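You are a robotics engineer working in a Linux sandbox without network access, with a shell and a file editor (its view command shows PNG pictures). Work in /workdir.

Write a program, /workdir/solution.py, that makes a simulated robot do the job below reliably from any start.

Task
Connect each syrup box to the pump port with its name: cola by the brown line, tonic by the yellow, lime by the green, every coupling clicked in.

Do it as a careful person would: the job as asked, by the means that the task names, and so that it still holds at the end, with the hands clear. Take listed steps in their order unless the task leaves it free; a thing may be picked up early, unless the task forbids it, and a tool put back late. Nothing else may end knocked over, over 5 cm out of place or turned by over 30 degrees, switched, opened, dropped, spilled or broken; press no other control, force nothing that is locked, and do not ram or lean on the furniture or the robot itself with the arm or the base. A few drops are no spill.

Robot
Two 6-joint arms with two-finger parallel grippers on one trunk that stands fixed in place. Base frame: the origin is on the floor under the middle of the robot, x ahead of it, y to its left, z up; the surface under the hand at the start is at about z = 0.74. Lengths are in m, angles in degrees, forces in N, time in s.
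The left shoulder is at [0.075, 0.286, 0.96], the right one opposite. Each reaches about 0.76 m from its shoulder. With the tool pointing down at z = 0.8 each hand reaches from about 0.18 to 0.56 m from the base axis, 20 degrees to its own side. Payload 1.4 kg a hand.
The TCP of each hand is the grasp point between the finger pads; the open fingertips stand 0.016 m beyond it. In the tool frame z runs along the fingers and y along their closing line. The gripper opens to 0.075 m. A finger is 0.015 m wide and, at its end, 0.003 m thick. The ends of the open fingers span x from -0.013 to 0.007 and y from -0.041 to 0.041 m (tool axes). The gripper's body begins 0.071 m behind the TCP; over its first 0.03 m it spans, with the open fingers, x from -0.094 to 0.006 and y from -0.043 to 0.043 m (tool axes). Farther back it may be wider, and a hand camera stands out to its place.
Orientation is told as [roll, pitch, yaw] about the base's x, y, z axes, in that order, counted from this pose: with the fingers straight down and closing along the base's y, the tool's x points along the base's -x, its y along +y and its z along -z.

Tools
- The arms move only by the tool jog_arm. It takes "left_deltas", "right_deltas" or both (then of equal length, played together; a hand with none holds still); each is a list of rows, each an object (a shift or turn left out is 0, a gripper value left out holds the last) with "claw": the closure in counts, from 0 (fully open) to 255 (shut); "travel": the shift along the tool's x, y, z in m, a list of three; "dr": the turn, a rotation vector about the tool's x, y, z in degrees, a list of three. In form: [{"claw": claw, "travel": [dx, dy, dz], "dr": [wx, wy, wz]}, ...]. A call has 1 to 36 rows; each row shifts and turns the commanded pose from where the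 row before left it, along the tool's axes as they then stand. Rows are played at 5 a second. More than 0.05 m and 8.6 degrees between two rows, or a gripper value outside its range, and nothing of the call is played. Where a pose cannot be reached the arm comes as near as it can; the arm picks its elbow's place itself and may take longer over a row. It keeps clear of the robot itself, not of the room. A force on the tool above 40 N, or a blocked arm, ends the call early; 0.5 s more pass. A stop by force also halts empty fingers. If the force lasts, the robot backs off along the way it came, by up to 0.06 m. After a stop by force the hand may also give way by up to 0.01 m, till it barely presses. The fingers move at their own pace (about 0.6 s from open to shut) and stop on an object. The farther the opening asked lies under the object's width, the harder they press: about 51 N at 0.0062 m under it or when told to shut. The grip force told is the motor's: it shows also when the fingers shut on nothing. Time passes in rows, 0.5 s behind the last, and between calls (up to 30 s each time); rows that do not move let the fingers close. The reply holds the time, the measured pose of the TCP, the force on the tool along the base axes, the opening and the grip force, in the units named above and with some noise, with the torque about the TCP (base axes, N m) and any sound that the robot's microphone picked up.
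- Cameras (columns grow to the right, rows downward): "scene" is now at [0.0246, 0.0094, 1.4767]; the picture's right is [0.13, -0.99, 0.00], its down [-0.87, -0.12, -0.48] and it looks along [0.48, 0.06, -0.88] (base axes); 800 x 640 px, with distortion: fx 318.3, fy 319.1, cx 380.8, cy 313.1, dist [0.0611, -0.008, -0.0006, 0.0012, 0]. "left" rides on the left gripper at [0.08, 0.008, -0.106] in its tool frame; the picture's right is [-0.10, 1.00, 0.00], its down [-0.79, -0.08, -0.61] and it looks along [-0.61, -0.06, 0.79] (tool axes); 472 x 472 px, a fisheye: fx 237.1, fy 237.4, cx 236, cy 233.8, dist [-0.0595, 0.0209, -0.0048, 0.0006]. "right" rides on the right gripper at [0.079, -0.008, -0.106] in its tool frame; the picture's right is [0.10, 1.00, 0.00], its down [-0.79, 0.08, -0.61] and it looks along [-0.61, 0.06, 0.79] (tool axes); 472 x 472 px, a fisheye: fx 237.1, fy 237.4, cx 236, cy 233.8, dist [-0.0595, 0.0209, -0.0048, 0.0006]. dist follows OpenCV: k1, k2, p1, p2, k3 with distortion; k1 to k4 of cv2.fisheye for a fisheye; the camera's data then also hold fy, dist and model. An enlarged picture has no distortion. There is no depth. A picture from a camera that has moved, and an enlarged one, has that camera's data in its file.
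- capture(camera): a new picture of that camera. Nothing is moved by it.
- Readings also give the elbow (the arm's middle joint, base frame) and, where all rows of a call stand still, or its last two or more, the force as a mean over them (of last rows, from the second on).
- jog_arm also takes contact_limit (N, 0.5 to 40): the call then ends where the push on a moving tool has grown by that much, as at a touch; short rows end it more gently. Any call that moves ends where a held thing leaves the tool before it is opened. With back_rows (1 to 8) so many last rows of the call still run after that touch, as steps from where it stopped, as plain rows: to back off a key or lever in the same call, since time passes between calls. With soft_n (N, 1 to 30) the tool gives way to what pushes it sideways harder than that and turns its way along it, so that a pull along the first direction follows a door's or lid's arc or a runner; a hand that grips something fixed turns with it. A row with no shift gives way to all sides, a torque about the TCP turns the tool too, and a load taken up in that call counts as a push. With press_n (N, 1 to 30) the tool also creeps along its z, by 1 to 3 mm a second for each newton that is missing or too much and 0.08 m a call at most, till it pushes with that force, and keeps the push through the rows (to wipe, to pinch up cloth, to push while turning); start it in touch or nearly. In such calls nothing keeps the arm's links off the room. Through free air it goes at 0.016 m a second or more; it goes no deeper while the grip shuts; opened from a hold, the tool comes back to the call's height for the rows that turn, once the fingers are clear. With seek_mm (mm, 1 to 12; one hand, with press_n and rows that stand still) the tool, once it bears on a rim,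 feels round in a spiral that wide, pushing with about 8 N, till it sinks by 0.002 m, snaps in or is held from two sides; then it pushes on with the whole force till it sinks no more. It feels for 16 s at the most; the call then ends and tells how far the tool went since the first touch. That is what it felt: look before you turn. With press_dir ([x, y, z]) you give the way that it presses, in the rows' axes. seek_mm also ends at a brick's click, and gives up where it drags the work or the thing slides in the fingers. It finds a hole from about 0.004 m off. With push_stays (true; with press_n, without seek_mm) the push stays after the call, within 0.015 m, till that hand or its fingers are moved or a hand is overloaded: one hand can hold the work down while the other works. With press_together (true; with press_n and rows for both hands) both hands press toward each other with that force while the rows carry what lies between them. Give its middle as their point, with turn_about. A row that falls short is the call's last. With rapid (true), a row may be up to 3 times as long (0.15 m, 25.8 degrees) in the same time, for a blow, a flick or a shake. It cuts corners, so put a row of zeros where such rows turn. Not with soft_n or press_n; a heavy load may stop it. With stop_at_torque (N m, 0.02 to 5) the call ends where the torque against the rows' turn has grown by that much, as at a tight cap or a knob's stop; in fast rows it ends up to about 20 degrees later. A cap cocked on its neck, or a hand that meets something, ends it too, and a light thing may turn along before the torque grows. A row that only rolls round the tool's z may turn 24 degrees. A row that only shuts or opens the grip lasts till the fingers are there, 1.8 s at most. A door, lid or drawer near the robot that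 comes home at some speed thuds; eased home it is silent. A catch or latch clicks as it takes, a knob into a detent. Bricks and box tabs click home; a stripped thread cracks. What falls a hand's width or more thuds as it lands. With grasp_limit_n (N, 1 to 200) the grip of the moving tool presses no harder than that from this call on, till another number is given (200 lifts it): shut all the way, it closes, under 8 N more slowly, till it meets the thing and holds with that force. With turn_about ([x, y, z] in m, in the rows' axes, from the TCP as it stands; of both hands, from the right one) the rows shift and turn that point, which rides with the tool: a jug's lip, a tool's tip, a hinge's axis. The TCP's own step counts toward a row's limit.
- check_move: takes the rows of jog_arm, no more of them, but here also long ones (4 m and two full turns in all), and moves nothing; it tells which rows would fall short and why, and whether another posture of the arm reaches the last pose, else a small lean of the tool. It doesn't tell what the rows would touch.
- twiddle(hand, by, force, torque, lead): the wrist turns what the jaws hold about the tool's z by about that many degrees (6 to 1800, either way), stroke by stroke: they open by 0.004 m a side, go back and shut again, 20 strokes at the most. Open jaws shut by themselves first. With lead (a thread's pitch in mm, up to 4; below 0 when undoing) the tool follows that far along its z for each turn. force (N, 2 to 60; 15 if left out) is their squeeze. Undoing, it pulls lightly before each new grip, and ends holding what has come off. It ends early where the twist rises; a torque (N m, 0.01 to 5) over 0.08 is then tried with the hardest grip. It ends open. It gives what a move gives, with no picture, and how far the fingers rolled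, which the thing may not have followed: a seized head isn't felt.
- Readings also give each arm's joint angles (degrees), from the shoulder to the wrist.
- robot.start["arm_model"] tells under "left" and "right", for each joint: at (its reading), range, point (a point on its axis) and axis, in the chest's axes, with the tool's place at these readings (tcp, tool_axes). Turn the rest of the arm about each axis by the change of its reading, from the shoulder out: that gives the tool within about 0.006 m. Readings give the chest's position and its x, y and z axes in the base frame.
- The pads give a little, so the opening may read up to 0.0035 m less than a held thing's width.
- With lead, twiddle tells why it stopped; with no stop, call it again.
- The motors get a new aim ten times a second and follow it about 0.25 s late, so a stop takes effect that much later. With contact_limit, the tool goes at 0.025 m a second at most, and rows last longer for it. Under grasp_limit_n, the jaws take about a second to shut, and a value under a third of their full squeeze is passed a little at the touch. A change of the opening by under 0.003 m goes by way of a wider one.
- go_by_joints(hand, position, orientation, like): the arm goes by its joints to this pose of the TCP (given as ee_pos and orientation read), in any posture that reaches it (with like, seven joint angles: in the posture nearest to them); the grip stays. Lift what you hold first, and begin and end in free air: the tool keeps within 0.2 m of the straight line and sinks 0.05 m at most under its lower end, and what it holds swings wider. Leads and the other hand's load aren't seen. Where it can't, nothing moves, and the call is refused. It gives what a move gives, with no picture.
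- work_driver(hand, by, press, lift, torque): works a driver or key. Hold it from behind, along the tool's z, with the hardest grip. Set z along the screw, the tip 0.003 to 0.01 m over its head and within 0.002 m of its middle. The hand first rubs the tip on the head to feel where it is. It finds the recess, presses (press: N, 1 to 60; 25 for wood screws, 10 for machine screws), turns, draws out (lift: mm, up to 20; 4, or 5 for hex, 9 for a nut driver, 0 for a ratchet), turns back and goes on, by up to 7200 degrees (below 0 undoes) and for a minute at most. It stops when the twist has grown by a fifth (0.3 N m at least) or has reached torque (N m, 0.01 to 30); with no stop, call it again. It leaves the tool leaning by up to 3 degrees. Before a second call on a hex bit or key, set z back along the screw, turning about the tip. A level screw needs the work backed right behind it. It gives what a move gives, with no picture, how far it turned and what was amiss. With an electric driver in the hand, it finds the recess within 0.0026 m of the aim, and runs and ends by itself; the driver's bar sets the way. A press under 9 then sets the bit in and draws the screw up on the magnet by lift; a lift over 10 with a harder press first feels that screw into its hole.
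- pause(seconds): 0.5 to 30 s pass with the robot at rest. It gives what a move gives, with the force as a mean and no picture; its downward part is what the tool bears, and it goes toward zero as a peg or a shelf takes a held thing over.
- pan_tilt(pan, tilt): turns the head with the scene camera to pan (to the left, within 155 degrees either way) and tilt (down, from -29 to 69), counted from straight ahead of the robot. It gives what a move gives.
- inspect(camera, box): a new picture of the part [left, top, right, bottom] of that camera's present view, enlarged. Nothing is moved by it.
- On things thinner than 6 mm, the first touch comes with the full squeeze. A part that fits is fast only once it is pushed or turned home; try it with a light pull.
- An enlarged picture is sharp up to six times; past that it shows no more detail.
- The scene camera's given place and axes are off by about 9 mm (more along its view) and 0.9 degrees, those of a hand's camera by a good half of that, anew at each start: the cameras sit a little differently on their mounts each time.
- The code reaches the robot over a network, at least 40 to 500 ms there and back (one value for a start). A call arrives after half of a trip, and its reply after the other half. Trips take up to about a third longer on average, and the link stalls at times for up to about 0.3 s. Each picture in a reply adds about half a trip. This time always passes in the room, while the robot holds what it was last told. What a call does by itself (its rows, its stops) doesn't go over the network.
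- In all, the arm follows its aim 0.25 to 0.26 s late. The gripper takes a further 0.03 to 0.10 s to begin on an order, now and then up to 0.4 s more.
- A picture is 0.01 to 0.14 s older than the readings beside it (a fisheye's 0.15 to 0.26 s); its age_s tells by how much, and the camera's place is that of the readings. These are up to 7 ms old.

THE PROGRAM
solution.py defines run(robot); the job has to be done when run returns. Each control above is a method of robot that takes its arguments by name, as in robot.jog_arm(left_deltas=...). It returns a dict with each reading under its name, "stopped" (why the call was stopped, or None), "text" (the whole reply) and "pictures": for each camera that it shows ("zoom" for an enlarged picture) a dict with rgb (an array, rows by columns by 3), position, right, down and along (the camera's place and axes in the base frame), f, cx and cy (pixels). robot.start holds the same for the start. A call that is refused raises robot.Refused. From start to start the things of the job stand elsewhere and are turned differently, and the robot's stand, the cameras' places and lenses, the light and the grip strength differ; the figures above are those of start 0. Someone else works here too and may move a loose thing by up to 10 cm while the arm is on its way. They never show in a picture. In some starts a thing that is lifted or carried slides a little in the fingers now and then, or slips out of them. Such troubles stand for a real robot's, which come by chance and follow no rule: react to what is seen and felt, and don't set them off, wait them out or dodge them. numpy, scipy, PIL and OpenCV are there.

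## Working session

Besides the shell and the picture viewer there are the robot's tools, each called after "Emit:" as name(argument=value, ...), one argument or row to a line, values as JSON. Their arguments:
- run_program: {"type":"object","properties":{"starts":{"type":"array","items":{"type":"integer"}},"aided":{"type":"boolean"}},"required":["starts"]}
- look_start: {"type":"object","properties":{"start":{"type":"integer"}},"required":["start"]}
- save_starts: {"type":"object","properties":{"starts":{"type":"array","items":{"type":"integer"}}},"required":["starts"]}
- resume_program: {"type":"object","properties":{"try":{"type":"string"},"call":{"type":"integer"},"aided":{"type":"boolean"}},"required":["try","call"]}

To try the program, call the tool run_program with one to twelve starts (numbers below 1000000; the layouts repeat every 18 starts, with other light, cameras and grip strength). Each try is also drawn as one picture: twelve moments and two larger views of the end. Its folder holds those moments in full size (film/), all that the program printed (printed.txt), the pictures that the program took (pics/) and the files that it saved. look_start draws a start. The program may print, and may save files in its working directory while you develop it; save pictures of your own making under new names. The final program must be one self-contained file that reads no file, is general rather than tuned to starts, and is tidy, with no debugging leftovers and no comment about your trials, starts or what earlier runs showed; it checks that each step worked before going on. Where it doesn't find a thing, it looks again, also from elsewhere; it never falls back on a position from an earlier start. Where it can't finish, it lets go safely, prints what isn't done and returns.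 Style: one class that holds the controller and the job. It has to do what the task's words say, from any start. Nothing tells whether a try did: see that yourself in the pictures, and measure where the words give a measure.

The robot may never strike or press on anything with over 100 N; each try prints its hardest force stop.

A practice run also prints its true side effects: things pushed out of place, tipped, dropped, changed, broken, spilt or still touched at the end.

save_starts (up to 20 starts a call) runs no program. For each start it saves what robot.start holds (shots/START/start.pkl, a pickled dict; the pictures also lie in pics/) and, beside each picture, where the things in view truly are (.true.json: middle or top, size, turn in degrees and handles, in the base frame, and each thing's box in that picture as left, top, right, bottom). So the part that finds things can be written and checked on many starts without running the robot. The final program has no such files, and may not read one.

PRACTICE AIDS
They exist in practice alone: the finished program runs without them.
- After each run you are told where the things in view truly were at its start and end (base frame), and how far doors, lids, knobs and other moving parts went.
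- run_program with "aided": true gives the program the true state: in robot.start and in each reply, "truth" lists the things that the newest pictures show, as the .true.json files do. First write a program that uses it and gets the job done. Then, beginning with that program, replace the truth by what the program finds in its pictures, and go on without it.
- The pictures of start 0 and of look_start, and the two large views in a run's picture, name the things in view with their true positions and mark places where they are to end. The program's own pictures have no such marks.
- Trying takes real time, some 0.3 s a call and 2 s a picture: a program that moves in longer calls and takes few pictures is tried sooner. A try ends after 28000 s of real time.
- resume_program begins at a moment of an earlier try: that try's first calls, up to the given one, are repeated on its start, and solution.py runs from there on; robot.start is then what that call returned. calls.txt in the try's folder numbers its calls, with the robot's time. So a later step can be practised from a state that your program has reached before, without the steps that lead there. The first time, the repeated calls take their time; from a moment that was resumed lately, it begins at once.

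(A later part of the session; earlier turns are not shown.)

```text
truly, parts that move: teal takeaway box inner wall turns from 90 (shut) to 0 (open) degrees: 0 at the start, 0 to 0 on the way, 0 at the end; teal takeaway box left front ear turns from 90 (shut) to 0 (open) degrees: 0 at the start, 0 to 0 on the way, 0 at the end; teal takeaway box left side turns from 90 (shut) to 0 (open) degrees: 0 at the start, 0 to 0 on the way, 0 at the end; teal takeaway box front wall turns from 90 (shut) to 0 (open) degrees: -0 at the start, -0 to -0 on the way, -0 at the end; teal takeaway box wall top turns from 90 (shut) to 0 (open) degrees: 0 at the start, 0 to 0 on the way, 0 at the end; teal takeaway box left back ear turns from 90 (shut) to 0 (open) degrees: 0 at the start, 0 to 0 on the way, 0 at the end; teal takeaway box right front ear turns from 90 (shut) to 0 (open) degrees: 0 at the start, 0 to 0 on the way, 0 at the end
order T
COLA pump: stopped in row 9 (right hand): the arm was blocked; the commanded pose is now the measured one
COLA pump: the hole was not to be seen
COLA pump: the hole was not to be seen
COLA pump: the hole was not to be seen
COLA pump: the hole was not to be seen
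LIME pump: stopped in row 3 (right hand): the force on the tool passed its limit at 40 N (the readings are from after the stop); the commanded pose is now the measured one
LIME pump: the fingers did not get round the coupling
LIME pump: the fingers did not get round the coupling
LIME pump: the fingers did not get round the coupling
LIME pump: stopped in row 5 (right hand): the force on the tool passed its limit at 40 N (the readings are from after the stop); the commanded pose is now the measured one
TONIC pump: the fingers did not get round the coupling
TONIC pump: stopped in row 9 (right hand): the arm was blocked; the commanded pose is now the measured one
TONIC pump: the hole was not to be seen
TONIC pump: the port was not where it had been seen
TONIC pump: the hole was not to be seen
Not done: the green line is not connected to the LIME pump port.
Not done: the brown line is not connected to the COLA pump port.
Not done: the yellow line is not connected to the TONIC pump port.
attempts 18 plugged 3 t 646.5

start 54: the program ran to its end; ended at 1002 s after 1856 calls; force stops 0; side effects: none; picture: runs/013_start54/film.png
truly, at the start (base frame, m): green line middle [0.434, -0.007, 0.744]; green coupling middle [0.421, 0.259, 0.749], turned 180.0 degrees; green coupling middle [0.446, -0.272, 0.749], turned 180.0 degrees; brown line middle [0.39, 0.006, 0.744]; brown coupling middle [0.381, 0.272, 0.749], turned 179.0 degrees; brown coupling middle [0.399, -0.26, 0.749], turned 179.0 degrees; yellow line middle [0.307, 0.01, 0.744]; yellow coupling middle [0.301, 0.276, 0.749], turned 178.0 degrees; yellow coupling middle [0.313, -0.256, 0.749], turned 179.0 degrees; syrup pump unit middle [0.556, -0.141, 0.794], turned -89.0 degrees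; lime syrup box middle [0.571, 0.05, 0.786], turned -90.0 degrees; tonic syrup box middle [0.571, 0.155, 0.786], turned -90.0 degrees; cola syrup box middle [0.571, 0.26, 0.786], turned -90.0 degrees; teal takeaway box inner wall middle [0.405, 0.379, 0.741], turned to 0.0 degrees (shut 90.0, open 0.0); small purple bottle middle [0.35, -0.615, 0.802], turned 5.0 degrees; small green bottle middle [0.265, -0.615, 0.802], turned -14.0 degrees
truly, at the end (base frame, m): green line middle [0.34, -0.046, 0.76]; green coupling middle [0.477, 0.05, 0.782], turned 142.0 degrees; green coupling middle [0.468, -0.152, 0.781], turned 149.0 degrees; brown line middle [0.39, 0.006, 0.744]; brown coupling middle [0.381, 0.272, 0.749], turned 177.0 degrees; brown coupling middle [0.399, -0.26, 0.749], turned 178.0 degrees; yellow line middle [0.379, -0.042, 0.762]; yellow coupling middle [0.477, 0.154, 0.782], turned -79.0 degrees; yellow coupling middle [0.474, -0.231, 0.782], turned 83.0 degrees; teal takeaway box left front ear middle [0.307, 0.423, 0.741], turned to 0.0 degrees (shut 90.0, open 0.0); teal takeaway box left side middle [0.307, 0.528, 0.741], turned to 0.0 degrees (shut 90.0, open 0.0); small green bottle middle [0.265, -0.615, 0.802], turned -14.0 degrees; teal takeaway box front wall middle [0.405, 0.424, 0.741], turned to -0.0 degrees (shut 90.0, open 0.0); teal takeaway box wall top middle [0.405, 0.401, 0.741], turned to 0.0 degrees (shut 90.0, open 0.0); teal takeaway box middle [0.405, 0.528, 0.741], turned 0.0 degrees; small purple bottle middle [0.35, -0.615, 0.802], turned 5.0 degrees
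truly, parts that move: teal takeaway box inner wall turns from 90 (shut) to 0 (open) degrees: 0 at the start, 0 to 0 on the way, 0 at the end; teal takeaway box left front ear turns from 90 (shut) to 0 (open) degrees: 0 at the start, 0 to 0 on the way, 0 at the end; teal takeaway box left side turns from 90 (shut) to 0 (open) degrees: 0 at the start, 0 to 0 on the way, 0 at the end; teal takeaway box front wall turns from 90 (shut) to 0 (open) degrees: -0 at the start, -0 to -0 on the way, -0 at the end; teal takeaway box wall top turns from 90 (shut) to 0 (open) degrees: 0 at the start, 0 to 0 on the way, 0 at the end; teal takeaway box left back ear turns from 90 (shut) to 0 (open) degrees: 0 at the start, 0 to 0 on the way, 0 at the end; teal takeaway box right front ear turns from 90 (shut) to 0 (open) degrees: 0 at the start, 0 to 0 on the way, 0 at the end
order U
COLA pump: the coupling lay out of reach
COLA pump: the coupling lay out of reach
COLA pump: the coupling lay out of reach
COLA pump: the coupling lay out of reach
COLA pump: the coupling lay out of reach
COLA box: the coupling lay out of reach
COLA box: the coupling lay out of reach
COLA box: the coupling lay out of reach
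COLA box: the coupling lay out of reach
COLA box: the coupling lay out of reach
Not done: the brown line is not connected to the COLA box port.
Not done: the brown line is not connected to the COLA pump port.
attempts 14 plugged 4 t 1002.0

start 3: the program ran to its end; ended at 303 s after 181 calls; force stops 0; side effects: none; picture: runs/013_start3/film.png
truly, at the start (base frame, m): green line middle [0.476, 0.013, 0.744]; green coupling middle [0.473, 0.279, 0.749], turned 178.0 degrees; green coupling middle [0.478, -0.253, 0.749], turned 177.0 degrees; brown line middle [0.366, -0.009, 0.744]; brown coupling middle [0.32, 0.252, 0.749], turned -177.0 degrees; brown coupling middle [0.429, -0.267, 0.749], turned -174.0 degrees; yellow line middle [0.407, 0.041, 0.746]; yellow coupling middle [0.423, 0.305, 0.749], turned 179.0 degrees; yellow coupling middle [0.353, -0.219, 0.749], turned -106.0 degrees; syrup pump unit middle [0.594, -0.17, 0.794], turned -87.0 degrees; lime syrup box middle [0.621, 0.05, 0.786], turned -90.0 degrees; tonic syrup box middle [0.621, 0.155, 0.786], turned -90.0 degrees
truly, at the end (base frame, m): green line middle [0.407, -0.074, 0.752]; green coupling middle [0.527, 0.05, 0.782], turned -179.0 degrees; green coupling middle [0.52, -0.265, 0.749], turned -132.0 degrees; brown line middle [0.408, 0.09, 0.764]; brown coupling middle [0.527, 0.26, 0.782], turned 128.0 degrees; brown coupling middle [0.514, -0.081, 0.782], turned -102.0 degrees; yellow line middle [0.337, 0.034, 0.752]; yellow coupling middle [0.527, 0.155, 0.782], turned 17.0 degrees; yellow coupling middle [0.298, -0.203, 0.749], turned -169.0 degrees; teal takeaway box left front ear middle [0.357, 0.423, 0.741], turned to 0.0 degrees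 (shut 90.0, open 0.0); teal takeaway box left side middle [0.357, 0.528, 0.741], turned to 0.0 degrees (shut 90.0, open 0.0); small green bottle middle [0.315, -0.615, 0.802], turned -14.0 degrees; teal takeaway box left back ear middle [0.357, 0.631, 0.741], turned to 0.0 degrees (shut 90.0, open 0.0); teal takeaway box front wall middle [0.455, 0.424, 0.741], turned to -0.0 degrees (shut 90.0, open 0.0); small purple bottle middle [0.4, -0.615, 0.802], turned 5.0 degrees; teal takeaway box middle [0.455, 0.528, 0.741], turned 0.0 degrees
truly, parts that move: teal takeaway box left front ear turns from 90 (shut) to 0 (open) degrees: 0 at the start, 0 to 0 on the way, 0 at the end; teal takeaway box left side turns from 90 (shut) to 0 (open) degrees: 0 at the start, 0 to 0 on the way, 0 at the end; teal takeaway box left back ear turns from 90 (shut) to 0 (open) degrees: 0 at the start, 0 to 0 on the way, 0 at the end; teal takeaway box front wall turns from 90 (shut) to 0 (open) degrees: -0 at the start, -0 to -0 on the way, -0 at the end; teal takeaway box wall top turns from 90 (shut) to 0 (open) degrees: 0 at the start, 0 to 0 on the way, 0 at the end; teal takeaway box inner wall turns from 90 (shut) to 0 (open) degrees: 0 at the start, 0 to 0 on the way, 0 at the end; teal takeaway box right front ear turns from 90 (shut) to 0 (open) degrees: 0 at the start, 0 to 0 on the way, 0 at the end
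order U
LIME pump: the coupling was not where it had been seen
LIME pump: the coupling was not where it had been seen
LIME pump: the coupling was not where it had been seen
LIME pump: the coupling was not where it had been seen
LIME pump: the coupling was not where it had been seen
TONIC pump: the coupling was not where it had been seen
TONIC pump: the coupling was not where it had been seen
TONIC pump: the coupling was not where it had been seen
TONIC pump: the coupling was not where it had been seen
TONIC pump: the coupling was not where it had been seen
Not done: the green line is not connected to the LIME pump port.
Not done: the yellow line is not connected to the TONIC pump port.
attempts 14 plugged 4 t 303.4

start 5: the program ran to its end; ended at 289 s after 151 calls; force stops 0; side effects: none; picture: runs/013_start5/film.png
truly, at the start (base frame, m): green line middle [0.423, 0.046, 0.744]; green coupling middle [0.425, 0.312, 0.749], turned 177.0 degrees; green coupling middle [0.42, -0.22, 0.749], turned 176.0 degrees; brown line middle [0.375, 0.055, 0.744]; brown coupling middle [0.374, 0.321, 0.749], turned 177.0 degrees; brown coupling middle [0.376, -0.211, 0.749], turned 177.0 degrees; yellow line middle [0.282, 0.031, 0.744]; yellow coupling middle [0.304, 0.296, 0.749], turned 172.0 degrees; yellow coupling middle [0.259, -0.234, 0.749], turned 173.0 degrees; syrup pump unit middle [0.537, -0.109, 0.794], turned -90.0 degrees; lime syrup box middle [0.571, 0.1, 0.786], turned -90.0 degrees; tonic syrup box middle [0.571, 0.205, 0.786], turned -90.0 degrees; cola syrup box middle [0.566, 0.311, 0.786], turned -90.0 degrees; teal takeaway box inner wall middle [0.405, 0.429, 0.741], turned to 0.0 degrees (shut 90.0, open 0.0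); teal takeaway box wall top middle [0.405, 0.451, 0.741], turned to 0.0 degrees (shut 90.0, open 0.0); teal takeaway box left front ear middle [0.307, 0.473, 0.741], turned to 0.0 degrees (shut 90.0, open 0.0)
truly, at the end (base frame, m): green line middle [0.361, 0.016, 0.767]; green coupling middle [0.477, 0.1, 0.782], turned 109.0 degrees; green coupling middle [0.476, -0.114, 0.781], turned 151.0 degrees; brown line middle [0.368, 0.128, 0.759]; brown coupling middle [0.477, 0.311, 0.782], turned -58.0 degrees; brown coupling middle [0.476, -0.034, 0.782], turned -97.0 degrees; yellow line middle [0.381, 0.006, 0.767]; yellow coupling middle [0.477, 0.204, 0.782], turned -86.0 degrees; yellow coupling middle [0.476, -0.193, 0.782], turned 103.0 degrees; small green bottle middle [0.265, -0.565, 0.802], turned -14.0 degrees; teal takeaway box left front ear middle [0.307, 0.473, 0.741], turned to 0.0 degrees (shut 90.0, open 0.0); small purple bottle middle [0.35, -0.565, 0.802], turned 5.0 degrees; teal takeaway box left side middle [0.307, 0.578, 0.741], turned to 0.0 degrees (shut 90.0, open 0.0); teal takeaway box wall top middle [0.405, 0.451, 0.741], turned to 0.0 degrees (shut 90.0, open 0.0); teal takeaway box front wall middle [0.405, 0.474, 0.741], turned to -0.0 degrees (shut 90.0, open 0.0); teal takeaway box inner wall middle [0.405, 0.429, 0.741], turned to 0.0 degrees (shut 90.0, open 0.0)
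truly, parts that move: teal takeaway box inner wall turns from 90 (shut) to 0 (open) degrees: 0 at the start, 0 to 0 on the way, 0 at the end; teal takeaway box wall top turns from 90 (shut) to 0 (open) degrees: 0 at the start, 0 to 0 on the way, 0 at the end; teal takeaway box left front ear turns from 90 (shut) to 0 (open) degrees: 0 at the start, 0 to 0 on the way, 0 at the end; teal takeaway box left side turns from 90 (shut) to 0 (open) degrees: 0 at the start, 0 to 0 on the way, 0 at the end; teal takeaway box front wall turns from 90 (shut) to 0 (open) degrees: -0 at the start, -0 to -0 on the way, -0 at the end; teal takeaway box left back ear turns from 90 (shut) to 0 (open) degrees: 0 at the start, 0 to 0 on the way, 0 at the end; teal takeaway box right front ear turns from 90 (shut) to 0 (open) degrees: 0 at the start, 0 to 0 on the way, 0 at the end
order U
attempts 6 plugged 6 t 289.2

start 11: the program ran to its end; ended at 407 s after 227 calls; force stops 0; side effects: none; picture: runs/013_start11/film.png
truly, at the start (base frame, m): green line middle [0.497, 0.038, 0.744]; green coupling middle [0.513, 0.304, 0.749], turned 174.0 degrees; green coupling middle [0.482, -0.227, 0.749], turned 174.0 degrees; brown line middle [0.445, 0.013, 0.744]; brown coupling middle [0.447, 0.28, 0.749], turned 177.0 degrees; brown coupling middle [0.444, -0.252, 0.749], turned 176.0 degrees; yellow line middle [0.357, 0.026, 0.744]; yellow coupling middle [0.381, 0.291, 0.749], turned 172.0 degrees; yellow coupling middle [0.332, -0.239, 0.749], turned 172.0 degrees; small green bottle middle [0.315, -0.615, 0.802], turned -14.0 degrees; small purple bottle middle [0.4, -0.615, 0.802], turned 5.0 degrees; small blue bottle middle [0.315, -0.725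, 0.802], turned -7.0 degrees; small orange bottle middle [0.4, -0.725, 0.802], turned 9.0 degrees; lime syrup box middle [0.621, 0.05, 0.786], turned -90.0 degrees; tonic syrup box middle [0.621, 0.155, 0.786], turned -90.0 degrees; teal takeaway box inner wall middle [0.455, 0.379, 0.741], turned to 0.0 degrees (shut 90.0, open 0.0)
truly, at the end (base frame, m): green line middle [0.423, -0.046, 0.755]; green coupling middle [0.526, 0.05, 0.782], turned 131.0 degrees; green coupling middle [0.533, -0.241, 0.749], turned -147.0 degrees; brown line middle [0.419, 0.075, 0.758]; brown coupling middle [0.527, 0.261, 0.782], turned 113.0 degrees; brown coupling middle [0.524, -0.097, 0.781], turned 164.0 degrees; yellow line middle [0.43, -0.049, 0.771]; yellow coupling middle [0.527, 0.154, 0.782], turned -96.0 degrees; yellow coupling middle [0.514, -0.256, 0.782], turned 73.0 degrees; teal takeaway box left front ear middle [0.357, 0.423, 0.741], turned to 0.0 degrees (shut 90.0, open 0.0); teal takeaway box left side middle [0.357, 0.528, 0.741], turned to 0.0 degrees (shut 90.0, open 0.0); small green bottle middle [0.315, -0.615, 0.802], turned -14.0 degrees; small purple bottle middle [0.4, -0.615, 0.802], turned 5.0 degrees; teal takeaway box front wall middle [0.455, 0.424, 0.741], turned to -0.0 degrees (shut 90.0, open 0.0); teal takeaway box wall top middle [0.455, 0.401, 0.741], turned to 0.0 degrees (shut 90.0, open 0.0); teal takeaway box left back ear middle [0.357, 0.631, 0.741], turned to 0.0 degrees (shut 90.0, open 0.0)
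truly, parts that move: teal takeaway box inner wall turns from 90 (shut) to 0 (open) degrees: 0 at the start, 0 to 0 on the way, 0 at the end; teal takeaway box left front ear turns from 90 (shut) to 0 (open) degrees: 0 at the start, 0 to 0 on the way, 0 at the end; teal takeaway box left side turns from 90 (shut) to 0 (open) degrees: 0 at the start, 0 to 0 on the way, 0 at the end; teal takeaway box front wall turns from 90 (shut) to 0 (open) degrees: -0 at the start, -0 to -0 on the way, -0 at the end; teal takeaway box wall top turns from 90 (shut) to 0 (open) degrees: 0 at the start, 0 to 0 on the way, 0 at the end; teal takeaway box left back ear turns from 90 (shut) to 0 (open) degrees: 0 at the start, 0 to 0 on the way, 0 at the end; teal takeaway box right front ear turns from 90 (shut) to 0 (open) degrees: 0 at the start, 0 to 0 on the way, 0 at the end
order T
COLA pump: the coupling was not to be seen in the fingers
COLA pump: the coupling was not to be seen in the fingers
LIME box: the coupling was not where it had been seen
LIME box: the fingers did not get round the coupling
LIME box: the fingers did not get round the coupling
LIME box: the coupling was not where it had been seen
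LIME pump: the coupling lay out of reach
LIME pump: the coupling lay out of reach
LIME pump: the coupling lay out of reach
LIME pump: the coupling lay out of reach
LIME pump: the coupling lay out of reach
Not done: the green line is not connected to the LIME pump port.
attempts 16 plugged 5 t 407.2

start 14: the program ran to its end; ended at 578 s after 276 calls; force stops 0; side effects: none; picture: runs/013_start14/film.png
truly, at the start (base frame, m): green line middle [0.482, -0.01, 0.744]; green coupling middle [0.482, 0.256, 0.749], turned 178.0 degrees; green coupling middle [0.482, -0.276, 0.749], turned 177.0 degrees; brown line middle [0.435, 0.006, 0.744]; brown coupling middle [0.444, 0.272, 0.749], turned 175.0 degrees; brown coupling middle [0.426, -0.259, 0.749], turned 175.0 degrees; yellow line middle [0.349, -0.006, 0.744]; yellow coupling middle [0.377, 0.258, 0.749], turned 171.0 degrees; yellow coupling middle [0.321, -0.271, 0.749], turned 171.0 degrees; syrup pump unit middle [0.593, -0.162, 0.794], turned -89.0 degrees; teal takeaway box left front ear middle [0.357, 0.423, 0.741], turned to 0.0 degrees (shut 90.0, open 0.0); lime syrup box middle [0.621, 0.05, 0.786], turned -90.0 degrees; teal takeaway box inner wall middle [0.455, 0.379, 0.741], turned to 0.0 degrees (shut 90.0, open 0.0); tonic syrup box middle [0.621, 0.155, 0.786], turned -90.0 degrees; small green bottle middle [0.315, -0.615, 0.802], turned -14.0 degrees; teal takeaway box wall top middle [0.455, 0.401, 0.741], turned to 0.0 degrees (shut 90.0, open 0.0)
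truly, at the end (base frame, m): green line middle [0.387, -0.058, 0.761]; green coupling middle [0.526, 0.05, 0.782], turned 144.0 degrees; green coupling middle [0.509, -0.174, 0.782], turned 120.0 degrees; brown line middle [0.435, 0.006, 0.744]; brown coupling middle [0.444, 0.272, 0.749], turned 173.0 degrees; brown coupling middle [0.426, -0.259, 0.749], turned 174.0 degrees; yellow line middle [0.345, -0.107, 0.753]; yellow coupling middle [0.326, 0.136, 0.749], turned 148.0 degrees; yellow coupling middle [0.515, -0.253, 0.782], turned 83.0 degrees; teal takeaway box left front ear middle [0.357, 0.423, 0.741], turned to 0.0 degrees (shut 90.0, open 0.0); teal takeaway box left side middle [0.357, 0.528, 0.741], turned to 0.0 degrees (shut 90.0, open 0.0); small green bottle middle [0.315, -0.615, 0.802], turned -14.0 degrees; small purple bottle middle [0.4, -0.615, 0.802], turned 5.0 degrees; teal takeaway box front wall middle [0.455, 0.424, 0.741], turned to -0.0 degrees (shut 90.0, open 0.0); teal takeaway box wall top middle [0.455, 0.401, 0.741], turned to 0.0 degrees (shut 90.0, open 0.0); teal takeaway box inner wall middle [0.455, 0.379, 0.741], turned to 0.0 degrees (shut 90.0, open 0.0)
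truly, parts that move: teal takeaway box left front ear turns from 90 (shut) to 0 (open) degrees: 0 at the start, 0 to 0 on the way, 0 at the end; teal takeaway box inner wall turns from 90 (shut) to 0 (open) degrees: 0 at the start, 0 to 0 on the way, 0 at the end; teal takeaway box wall top turns from 90 (shut) to 0 (open) degrees: 0 at the start, 0 to 0 on the way, 0 at the end; teal takeaway box left side turns from 90 (shut) to 0 (open) degrees: 0 at the start, 0 to 0 on the way, 0 at the end; teal takeaway box front wall turns from 90 (shut) to 0 (open) degrees: -0 at the start, -0 to -0 on the way, -0 at the end; teal takeaway box left back ear turns from 90 (shut) to 0 (open) degrees: 0 at the start, 0 to 0 on the way, 0 at the end; teal takeaway box right front ear turns from 90 (shut) to 0 (open) degrees: 0 at the start, 0 to 0 on the way, 0 at the end; teal takeaway box right side turns from 90 (shut) to 0 (open) degrees: 0 at the start, 0 to 0 on the way, 0 at the end
order H
COLA pump: the coupling lay out of reach
COLA pump: the coupling lay out of reach
COLA pump: the coupling lay out of reach
COLA pump: the coupling lay out of reach
COLA pump: the coupling lay out of reach
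LIME pump: the coupling was not where it had been seen
TONIC box: the coupling was not where it had been seen
TONIC box: the coupling was not where it had been seen
TONIC box: the coupling was not where it had been seen
TONIC box: the coupling was not where it had been seen
TONIC box: the coupling was not where it had been seen
COLA box: the coupling was not where it had been seen
COLA box: the coupling lay out of reach
COLA box: the coupling lay out of reach
COLA box: the coupling lay out of reach
COLA box: the coupling lay out of reach
Not done: the brown line is not connected to the COLA box port.
Not done: the yellow line is not connected to the TONIC box port.
Not done: the brown line is not connected to the COLA pump port.
attempts 19 plugged 3 t 578.3

start 16: the program ran to its end; ended at 679 s after 374 calls; force stops 0; side effects: none; picture: runs/013_start16/film.png
truly, at the start (base frame, m): green line middle [0.482, 0.14, 0.744]; green coupling middle [0.482, 0.406, 0.749], turned 178.0 degrees; green coupling middle [0.482, -0.126, 0.749], turned 177.0 degrees; brown line middle [0.445, 0.162, 0.744]; brown coupling middle [0.445, 0.428, 0.749], turned 177.0 degrees; brown coupling middle [0.444, -0.104, 0.749], turned 177.0 degrees; yellow line middle [0.363, 0.161, 0.744]; yellow coupling middle [0.345, 0.426, 0.749], turned -179.0 degrees; yellow coupling middle [0.381, -0.104, 0.749], turned -179.0 degrees; small green bottle middle [0.315, -0.465, 0.802], turned -14.0 degrees; small purple bottle middle [0.4, -0.465, 0.802], turned 5.0 degrees; small blue bottle middle [0.315, -0.575, 0.802], turned -7.0 degrees; small orange bottle middle [0.4, -0.575, 0.802], turned 9.0 degrees; bitters stand middle [0.615, -0.505, 0.76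], turned 0.0 degrees; lime syrup box middle [0.621, 0.2, 0.786], turned -90.0 degrees; syrup pump unit middle [0.596, 0.004, 0.794], turned -94.0 degrees
truly, at the end (base frame, m): green line middle [0.384, 0.067, 0.757]; green coupling middle [0.527, 0.2, 0.782], turned -90.0 degrees; green coupling middle [0.459, -0.146, 0.749], turned -136.0 degrees; brown line middle [0.39, 0.177, 0.758]; brown coupling middle [0.487, 0.404, 0.749], turned -38.0 degrees; brown coupling middle [0.477, 0.024, 0.782], turned -69.0 degrees; yellow line middle [0.367, 0.158, 0.752]; yellow coupling middle [0.527, 0.304, 0.782], turned -37.0 degrees; yellow coupling middle [0.36, -0.085, 0.749], turned -155.0 degrees; small green bottle middle [0.315, -0.465, 0.802], turned -14.0 degrees; small purple bottle middle [0.4, -0.465, 0.802], turned 5.0 degrees; small blue bottle middle [0.315, -0.575, 0.802], turned -7.0 degrees; teal takeaway box left front ear middle [0.357, 0.573, 0.741], turned to 0.0 degrees (shut 90.0, open 0.0); small orange bottle middle [0.4, -0.575, 0.802], turned 9.0 degrees; teal takeaway box inner wall middle [0.455, 0.529, 0.741], turned to 0.0 degrees (shut 90.0, open 0.0); teal takeaway box wall top middle [0.455, 0.551, 0.741], turned to 0.0 degrees (shut 90.0, open 0.0)
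truly, parts that move: teal takeaway box left front ear turns from 90 (shut) to 0 (open) degrees: 0 at the start, 0 to 0 on the way, 0 at the end; teal takeaway box inner wall turns from 90 (shut) to 0 (open) degrees: 0 at the start, 0 to 0 on the way, 0 at the end; teal takeaway box wall top turns from 90 (shut) to 0 (open) degrees: 0 at the start, 0 to 0 on the way, 0 at the end; teal takeaway box front wall turns from 90 (shut) to 0 (open) degrees: -0 at the start, -0 to -0 on the way, -0 at the end; teal takeaway box left side turns from 90 (shut) to 0 (open) degrees: 0 at the start, 0 to 0 on the way, 0 at the end; teal takeaway box right front ear turns from 90 (shut) to 0 (open) degrees: 0 at the start, 0 to 0 on the way, 0 at the end
order U
LIME pump: the hole was not to be seen
LIME pump: the coupling was not where it had been seen
LIME pump: stopped in row 10 (right hand): the arm was blocked; the commanded pose is now the measured one
LIME pump: stopped in row 8 (right hand): the arm was blocked; the commanded pose is now the measured one
LIME pump: the port was not where it had been seen
TONIC pump: the port was not where it had been seen
TONIC pump: the fingers did not get round the coupling
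TONIC pump: the coupling did not click in
TONIC pump: the coupling was not where it had been seen
TONIC pump: the coupling was not where it had been seen
COLA box: the fingers did not get round the coupling
COLA box: the fingers did not get round the coupling
COLA box: the fingers did not get round the coupling
COLA box: the fingers did not get round the coupling
COLA box: the fingers did not get round the coupling
Not done: the brown line is not connected to the COLA box port.
Not done: the green line is not connected to the LIME pump port.
Not done: the yellow line is not connected to the TONIC pump port.
attempts 18 plugged 3 t 678.7

start 17: the program ran to its end; ended at 373 s after 229 calls; force stops 4, the hardest at 42 N; side effects: none; picture: runs/013_start17/film.png
truly, at the start (base frame, m): green line middle [0.449, 0.088, 0.744]; green coupling middle [0.452, 0.354, 0.749], turned 177.0 degrees; green coupling middle [0.445, -0.178, 0.749], turned 176.0 degrees; brown line middle [0.342, 0.028, 0.744]; brown coupling middle [0.405, 0.286, 0.749], turned 168.0 degrees; brown coupling middle [0.282, -0.231, 0.749], turned 169.0 degrees; yellow line middle [0.301, 0.054, 0.746]; yellow coupling middle [0.312, 0.308, 0.749], turned 157.0 degrees; yellow coupling middle [0.399, -0.185, 0.749], turned -53.0 degrees; syrup pump unit middle [0.554, -0.121, 0.794], turned -89.0 degrees; lime syrup box middle [0.571, 0.1, 0.786], turned -90.0 degrees; tonic syrup box middle [0.571, 0.205, 0.786], turned -90.0 degrees
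truly, at the end (base frame, m): green line middle [0.381, 0.053, 0.752]; green coupling middle [0.474, 0.279, 0.749], turned -2.0 degrees; green coupling middle [0.477, -0.121, 0.782], turned 129.0 degrees; brown line middle [0.367, 0.132, 0.761]; brown coupling middle [0.477, 0.31, 0.782], turned -158.0 degrees; brown coupling middle [0.476, -0.041, 0.782], turned -139.0 degrees; yellow line middle [0.34, -0.025, 0.752]; yellow coupling middle [0.313, 0.232, 0.749], turned -87.0 degrees; yellow coupling middle [0.476, -0.2, 0.782], turned 114.0 degrees; teal takeaway box left front ear middle [0.307, 0.473, 0.741], turned to 0.0 degrees (shut 90.0, open 0.0); small green bottle middle [0.265, -0.565, 0.802], turned -14.0 degrees; small purple bottle middle [0.35, -0.565, 0.802], turned 5.0 degrees; teal takeaway box left side middle [0.307, 0.578, 0.741], turned to 0.0 degrees (shut 90.0, open 0.0); teal takeaway box front wall middle [0.405, 0.474, 0.741], turned to -0.0 degrees (shut 90.0, open 0.0); teal takeaway box wall top middle [0.405, 0.451, 0.741], turned to 0.0 degrees (shut 90.0, open 0.0); teal takeaway box inner wall middle [0.405, 0.429, 0.741], turned to 0.0 degrees (shut 90.0, open 0.0)
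truly, parts that move: teal takeaway box left front ear turns from 90 (shut) to 0 (open) degrees: 0 at the start, 0 to 0 on the way, 0 at the end; teal takeaway box left side turns from 90 (shut) to 0 (open) degrees: 0 at the start, 0 to 0 on the way, 0 at the end; teal takeaway box wall top turns from 90 (shut) to 0 (open) degrees: 0 at the start, 0 to 0 on the way, 0 at the end; teal takeaway box front wall turns from 90 (shut) to 0 (open) degrees: -0 at the start, -0 to -0 on the way, -0 at the end; teal takeaway box inner wall turns from 90 (shut) to 0 (open) degrees: 0 at the start, 0 to 0 on the way, 0 at the end; teal takeaway box left back ear turns from 90 (shut) to 0 (open) degrees: 0 at the start, 0 to 0 on the way, 0 at the end; teal takeaway box right front ear turns from 90 (shut) to 0 (open) degrees: 0 at the start, 0 to 0 on the way, 0 at the end
order A
LIME box: stopped in row 4 (left hand): the force on the tool passed its limit at 40 N (the readings are from after the stop); the commanded pose is now the measured one
LIME box: the fingers did not get round the coupling
LIME box: stopped in row 3 (left hand): the force on the tool passed its limit at 40 N (the readings are from after the stop); the commanded pose is now the measured one
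LIME box: stopped in row 2 (left hand): the force on the tool passed its limit at 42 N (the readings are from after the stop); the commanded pose is now the measured one
LIME box: stopped in row 4 (left hand): the force on the tool passed its limit at 40 N (the readings are from after the stop); the commanded pose is now the measured one
TONIC box: the fingers did not get round the coupling
TONIC box: the fingers did not get round the coupling
TONIC box: the fingers did not get round the coupling
TONIC box: the fingers did not get round the coupling
TONIC box: the fingers did not get round the coupling
Not done: the green line is not connected to the LIME box port.
Not done: the yellow line is not connected to the TONIC box port.
attempts 14 plugged 4 t 372.5

start 9: the program ran to its end; ended at 595 s after 364 calls; force stops 1, the hardest at 40 N; side effects: none; picture: runs/013_start9/film.png
truly, at the start (base frame, m): green line middle [0.447, 0.146, 0.744]; green coupling middle [0.453, 0.412, 0.749], turned 176.0 degrees; green coupling middle [0.441, -0.12, 0.749], turned 176.0 degrees; brown line middle [0.387, 0.18, 0.744]; brown coupling middle [0.375, 0.446, 0.749], turned 180.0 degrees; brown coupling middle [0.4, -0.086, 0.749], turned 180.0 degrees; yellow line middle [0.339, 0.169, 0.744]; yellow coupling middle [0.336, 0.435, 0.749], turned 177.0 degrees; yellow coupling middle [0.341, -0.097, 0.749], turned 178.0 degrees; small green bottle middle [0.265, -0.465, 0.802], turned -14.0 degrees; small purple bottle middle [0.35, -0.465, 0.802], turned 5.0 degrees; small blue bottle middle [0.265, -0.575, 0.802], turned -7.0 degrees; small orange bottle middle [0.35, -0.575, 0.802], turned 9.0 degrees; teal takeaway box left front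 ear middle [0.307, 0.573, 0.741], turned to 0.0 degrees (shut 90.0, open 0.0); teal takeaway box inner wall middle [0.405, 0.529, 0.741], turned to 0.0 degrees (shut 90.0, open 0.0); teal takeaway box wall top middle [0.405, 0.551, 0.741], turned to 0.0 degrees (shut 90.0, open 0.0)
truly, at the end (base frame, m): green line middle [0.445, 0.145, 0.744]; green coupling middle [0.428, 0.409, 0.749], turned -175.0 degrees; green coupling middle [0.445, -0.121, 0.749], turned 174.0 degrees; brown line middle [0.363, 0.239, 0.759]; brown coupling middle [0.476, 0.408, 0.782], turned 74.0 degrees; brown coupling middle [0.476, 0.074, 0.782], turned -142.0 degrees; yellow line middle [0.379, 0.107, 0.765]; yellow coupling middle [0.477, 0.303, 0.782], turned -41.0 degrees; yellow coupling middle [0.477, -0.086, 0.782], turned 86.0 degrees; small green bottle middle [0.265, -0.465, 0.802], turned -14.0 degrees; small purple bottle middle [0.35, -0.465, 0.802], turned 5.0 degrees; small blue bottle middle [0.265, -0.575, 0.802], turned -7.0 degrees; small orange bottle middle [0.35, -0.575, 0.802], turned 9.0 degrees; teal takeaway box left front ear middle [0.307, 0.573, 0.741], turned to 0.0 degrees (shut 90.0, open 0.0); teal takeaway box inner wall middle [0.406, 0.529, 0.741], turned to 0.0 degrees (shut 90.0, open 0.0); teal takeaway box wall top middle [0.406, 0.552, 0.741], turned to 0.0 degrees (shut 90.0, open 0.0)
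truly, parts that move: teal takeaway box left front ear turns from 90 (shut) to 0 (open) degrees: 0 at the start, 0 to 0 on the way, 0 at the end; teal takeaway box inner wall turns from 90 (shut) to 0 (open) degrees: 0 at the start, 0 to 0 on the way, 0 at the end; teal takeaway box wall top turns from 90 (shut) to 0 (open) degrees: 0 at the start, 0 to 0 on the way, 0 at the end; teal takeaway box right front ear turns from 90 (shut) to 0 (open) degrees: -0 at the start, -0 to -0 on the way, -0 at the end; teal takeaway box front wall turns from 90 (shut) to 0 (open) degrees: -0 at the start, -0 to -0 on the way, -0 at the end; teal takeaway box left side turns from 90 (shut) to 0 (open) degrees: 0 at the start, 0 to 0 on the way, 0 at the end
order T
LIME box: the fingers did not get round the coupling
LIME box: the coupling was not where it had been seen
LIME box: the fingers did not get round the coupling
LIME box: the coupling was not where it had been seen
LIME box: the coupling was not where it had been seen
TONIC box: the fingers did not get round the coupling
LIME pump: the fingers did not get round the coupling
LIME pump: the fingers did not get round the coupling
LIME pump: the fingers did not get round the coupling
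LIME pump: the fingers did not get round the coupling
LIME pump: stopped in row 3 (left hand): the arm was blocked (hand on something outside); the commanded pose is now the measured one
TONIC pump: the hole was not to be seen
TONIC pump: stopped in row 8 (right hand): the arm was blocked; the commanded pose is now the measured one
TONIC pump: stopped in row 9 (right hand): the arm was blocked; the commanded pose is now the measured one
TONIC pump: stopped in row 3 (right hand): the force on the tool passed its limit at 40 N (the readings are from after the stop); the commanded pose is now the measured one
Not done: the green line is not connected to the LIME box port.
Not done: the green line is not connected to the LIME pump port.
attempts 19 plugged 4 t 594.5

start 7: the program ran to its end; ended at 509 s after 253 calls; force stops 0; side effects: none; picture: runs/013_start7/film.png
truly, at the start (base frame, m): green line middle [0.429, 0.061, 0.744]; green coupling middle [0.429, 0.327, 0.749], turned 177.0 degrees; green coupling middle [0.428, -0.205, 0.749], turned 177.0 degrees; brown line middle [0.385, 0.064, 0.744]; brown coupling middle [0.384, 0.33, 0.749], turned 177.0 degrees; brown coupling middle [0.386, -0.202, 0.749], turned 177.0 degrees; yellow line middle [0.301, 0.054, 0.744]; yellow coupling middle [0.321, 0.319, 0.749], turned 172.0 degrees; yellow coupling middle [0.28, -0.211, 0.749], turned 173.0 degrees; syrup pump unit middle [0.547, -0.094, 0.794], turned -92.0 degrees; lime syrup box middle [0.571, 0.1, 0.786], turned -90.0 degrees; tonic syrup box middle [0.571, 0.205, 0.786], turned -90.0 degrees; cola syrup box middle [0.571, 0.31, 0.786], turned -90.0 degrees; teal takeaway box inner wall middle [0.405, 0.429, 0.741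], turned to 0.0 degrees (shut 90.0, open 0.0); teal takeaway box wall top middle [0.405, 0.451, 0.741], turned to 0.0 degrees (shut 90.0, open 0.0); teal takeaway box left front ear middle [0.307, 0.473, 0.741], turned to 0.0 degrees (shut 90.0, open 0.0)
truly, at the end (base frame, m): green line middle [0.343, 0.065, 0.762]; green coupling middle [0.476, 0.1, 0.782], turned 96.0 degrees; green coupling middle [0.429, -0.086, 0.781], turned 141.0 degrees; brown line middle [0.342, 0.159, 0.759]; brown coupling middle [0.476, 0.31, 0.782], turned -151.0 degrees; brown coupling middle [0.444, -0.008, 0.782], turned -131.0 degrees; yellow line middle [0.333, 0.016, 0.757]; yellow coupling middle [0.477, 0.203, 0.782], turned 1.0 degrees; yellow coupling middle [0.282, -0.239, 0.749], turned -176.0 degrees; teal takeaway box left front ear middle [0.307, 0.473, 0.741], turned to 0.0 degrees (shut 90.0, open 0.0); small green bottle middle [0.265, -0.565, 0.802], turned -14.0 degrees; small purple bottle middle [0.35, -0.565, 0.802], turned 5.0 degrees; teal takeaway box left side middle [0.307, 0.578, 0.741], turned to 0.0 degrees (shut 90.0, open 0.0); teal takeaway box wall top middle [0.405, 0.451, 0.741], turned to 0.0 degrees (shut 90.0, open 0.0); teal takeaway box front wall middle [0.405, 0.474, 0.741], turned to -0.0 degrees (shut 90.0, open 0.0); teal takeaway box inner wall middle [0.405, 0.429, 0.741], turned to 0.0 degrees (shut 90.0, open 0.0)
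truly, parts that move: teal takeaway box inner wall turns from 90 (shut) to 0 (open) degrees: 0 at the start, 0 to 0 on the way, 0 at the end; teal takeaway box wall top turns from 90 (shut) to 0 (open) degrees: 0 at the start, 0 to 0 on the way, 0 at the end; teal takeaway box left front ear turns from 90 (shut) to 0 (open) degrees: 0 at the start, 0 to 0 on the way, 0 at the end; teal takeaway box left side turns from 90 (shut) to 0 (open) degrees: 0 at the start, 0 to 0 on the way, 0 at the end; teal takeaway box front wall turns from 90 (shut) to 0 (open) degrees: -0 at the start, -0 to -0 on the way, -0 at the end; teal takeaway box left back ear turns from 90 (shut) to 0 (open) degrees: 0 at the start, 0 to 0 on the way, 0 at the end; teal takeaway box right front ear turns from 90 (shut) to 0 (open) degrees: 0 at the start, 0 to 0 on the way, 0 at the end
order U
TONIC pump: stopped in row 9 (right hand): the arm was blocked; the commanded pose is now the measured one
TONIC pump: stopped in row 9 (right hand): the arm was blocked; the commanded pose is now the measured one
TONIC pump: the port was not where it had been seen
TONIC pump: the port was not where it had been seen
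TONIC pump: the port was not where it had been seen
Not done: the yellow line is not connected to the TONIC pump port.
attempts 10 plugged 5 t 509.1
```

```bash
cd /workdir && ls runs | tail -20 && wc -l src/*.py && cat src/a_geom.py
```

```text
011_start18
011_start21
011_start23
011_start27
011_start29
011_start35
012_start0
012_start13
013_start0
013_start11
013_start14
013_start16
013_start17
013_start18
013_start3
013_start36
013_start5
013_start54
013_start7
013_start9
  167 src/a_geom.py
  323 src/b_vis.py
  146 src/c_scene.py
  430 src/d_job.py
   61 src/e_dev.py
   79 src/exp1.py
  106 src/exp2.py
   11 src/exp3.py
   22 src/r1.py
   23 src/r2.py
 1368 total
"""Connects the three syrup boxes to the pump ports of the same name."""
import contextlib
import itertools
from types import SimpleNamespace

import cv2
import numpy as np
from scipy import ndimage
from scipy.spatial.transform import Rotation

HANDS = ("left", "right")
LINES = {"LIME": "green", "COLA": "brown", "TONIC": "yellow"}
TABLE = 0.74

# The coupling, in its own frame: x toward the nose, z up, origin in the middle of the eight-sided body.
BODY_LENGTH, BODY_WIDTH, NOSE_LENGTH = 0.032, 0.018, 0.014
REAR_BEVEL, FRONT_BEVEL = 0.002, 0.001
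NOSE_TIP = BODY_LENGTH / 2 + NOSE_LENGTH
# A port, in its own frame: x into the hole, z up, origin in the hole's mouth.
HOLE_HEIGHT, HOLE_RADIUS, BLOCK_WIDTH, BLOCK_DEPTH = 0.042, 0.005, 0.026, 0.022
BODY_DEPTH = 0.14
# What stands behind a port: its half width and top, how far back the name lies on it, and its sizes in mm.
BODIES = {"box": SimpleNamespace(half_width=0.0475, top=0.050, label=0.056, letters=((62, 19), (72, 19), (77, 19)),
                                 level_edges=((-0.041, 0.0475), (0.020, 0.0475), (0.047, 0.0475))),
          "pump": SimpleNamespace(half_width=0.040, top=0.038, label=0.045, letters=((55, 14), (55, 17)),
                                  level_edges=((-0.041, 0.040), (0.019, 0.026), (0.033, 0.026)))}

FINGER_CORNER = np.array([0.007, 0.0, 0.016])
# Cuts across a finger, in the tool's frame: z, the x of its front edge, its thickness.
FINGER_CUTS = ((0.016, -0.004, 0.0023), (-0.014, -0.036, 0.0068), (-0.05, -0.06, 0.024), (-0.065, -0.06, 0.024))
JOINTS = [0, 1, 3, 4, 5, 6]
STIFFNESS = np.array([80.0, 80.0, 80.0, 10.0, 10.0, 10.0])
FRICTION_LAGS = ((-0.4, -1.25, -0.95, -0.8, -0.65, -0.63), (0.3, 1.05, 0.6, 0.8, 0.75, 0.63))
FULL_OPENING = 0.075
SKEWS = (0, 8, -8, 16, -16, 24, -24)
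FINGERS_DOWN = np.diag([-1.0, 1.0, -1.0])


# ---------------------------------------------------------------- poses and kinematics

def pose(position=(0, 0, 0), rotation=np.eye(3)):
    result = np.eye(4)
    result[:3, :3], result[:3, 3] = rotation, position
    return result


def turn(roll=0.0, pitch=0.0, yaw=0.0):
    return Rotation.from_euler("xyz", [roll, pitch, yaw], degrees=True).as_matrix()


def rodrigues(vector):
    return cv2.Rodrigues(np.asarray(vector, float))[0]


def rotvec(rotation):
    return Rotation.from_matrix(rotation).as_rotvec()


def inverse(frame):
    return pose(-frame[:3, :3].T @ frame[:3, 3], frame[:3, :3].T)


def apply(frame, points):
    return np.asarray(points, float) @ frame[:3, :3].T + frame[:3, 3]


def nudged(frame, step):
    """The frame shifted by step[:3] and turned by step[3:], both in its own axes."""
    return frame @ pose(step[:3], rodrigues(step[3:]))


def offset(frame, other):
    """The step that takes frame to other."""
    between = inverse(frame) @ other
    return np.r_[between[:3, 3], rotvec(between[:3, :3])]


def heading(frame):
    return np.degrees(np.arctan2(frame[1, 0], frame[0, 0]))


def tool_pose(position, tilt=0.0, yaw=0.0):
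    """Fingers down, then leant forward by tilt, then turned by yaw."""
    return pose(position, turn(0, -tilt, yaw) @ FINGERS_DOWN)


def rows_along(path):
    """The rows of a jog that lead from the first pose of a path through the others."""
    steps = [offset(start, goal) for start, goal in itertools.pairwise(path)]
    return [{"travel": step[:3].tolist(), "dr": np.degrees(step[3:]).tolist()} for step in steps]


def arm_chain(start, hand):
    model = start["arm_model"][hand]
    chest = pose(start["chest position"], np.transpose(start["chest axes"]))
    axes = np.array(model["axis"])[JOINTS] @ chest[:3, :3].T
    tool = Rotation.from_matrix(chest[:3, :3] @ np.transpose(model["tool_axes"])).as_matrix()
    return SimpleNamespace(rest=np.radians(model["at"])[JOINTS], limits=np.radians(model["range"])[JOINTS],
                           points=apply(chest, model["point"])[JOINTS], tool=pose(apply(chest, model["tcp"]), tool),
                           axes=axes / np.linalg.norm(axes, axis=1, keepdims=True))


def forward(chain, joints):
    """The tool's pose and Jacobian."""
    frame, axes, points = np.eye(4), [], []
    for axis, point, angle in zip(chain.axes, chain.points, joints - chain.rest):
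        axes.append(frame[:3, :3] @ axis)
        points.append(apply(frame, point))
        rotation = rodrigues(axis * angle)
        frame = frame @ pose(point - rotation @ point, rotation)
    frame = frame @ chain.tool
    return frame, np.hstack([np.cross(axes, frame[:3, 3] - np.array(points)), axes]).T


def solve_joints(chain, goal, joints):
    """The joint angles near the given ones that put the tool at goal, or None."""
    weights = np.array([1, 1, 1, 0.2, 0.2, 0.2])
    for _ in range(60):
        frame, jacobian = forward(chain, joints)
        error = weights * np.r_[goal[:3, 3] - frame[:3, 3], rotvec(goal[:3, :3] @ frame[:3, :3].T)]
        if np.abs(error).max() < 1e-5:
            return joints
        jacobian = jacobian * weights[:, None]
        step = np.linalg.solve(jacobian.T @ jacobian + 1e-5 * np.eye(6), jacobian.T @ error)
        joints = joints + step * min(1.0, 0.4 / np.abs(step).max())
    return None


# ---------------------------------------------------------------- cameras

def camera_pose(picture):
    axes = np.transpose([picture["right"], picture["down"], picture["along"]])
    return pose(picture["position"], Rotation.from_matrix(axes).as_matrix())


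def project(picture, points):
    """Pixels of points given in the camera's frame."""
    points = np.reshape(points, (-1, 3))
    focal = np.array([picture["f"], picture.get("fy", picture["f"])])
    k = picture.get("dist")
    if picture.get("model") == "fisheye":
        radius = np.maximum(np.hypot(points[:, 0], points[:, 1]), 1e-9)
        angle = np.arctan2(radius, points[:, 2])
        plane = points[:, :2] * (angle * np.polyval([*k[::-1], 1], angle ** 2) / radius)[:, None]
    else:
        plane = points[:, :2] / np.maximum(points[:, 2:], 1e-3)
        if k is not None:
            x, y = np.clip(plane, -2, 2).T
            square = x * x + y * y
            radial = np.polyval([k[4], k[1], k[0], 1], square)
            plane = np.c_[x * radial + 2 * k[2] * x * y + k[3] * (square + 2 * x * x),
                          y * radial + 2 * k[3] * x * y + k[2] * (square + 2 * y * y)]
    return plane * focal + [picture["cx"], picture["cy"]]


def rays(picture, pixels):
    """Lines of sight, in the camera's frame, through pixels of an enlarged picture."""
    plane = (np.reshape(pixels, (-1, 2)) - [picture["cx"], picture["cy"]]) / picture["f"]
    return np.c_[plane, np.ones(len(plane))]


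def on_level(picture, pixels, height):
    """Where the lines of sight through pixels of an enlarged picture meet a level plane."""
    camera = camera_pose(picture)
    lines = rays(picture, pixels) @ camera[:3, :3].T
    return camera[:3, 3] + lines * (height - camera[2, 3]) / lines[:, 2:]
```

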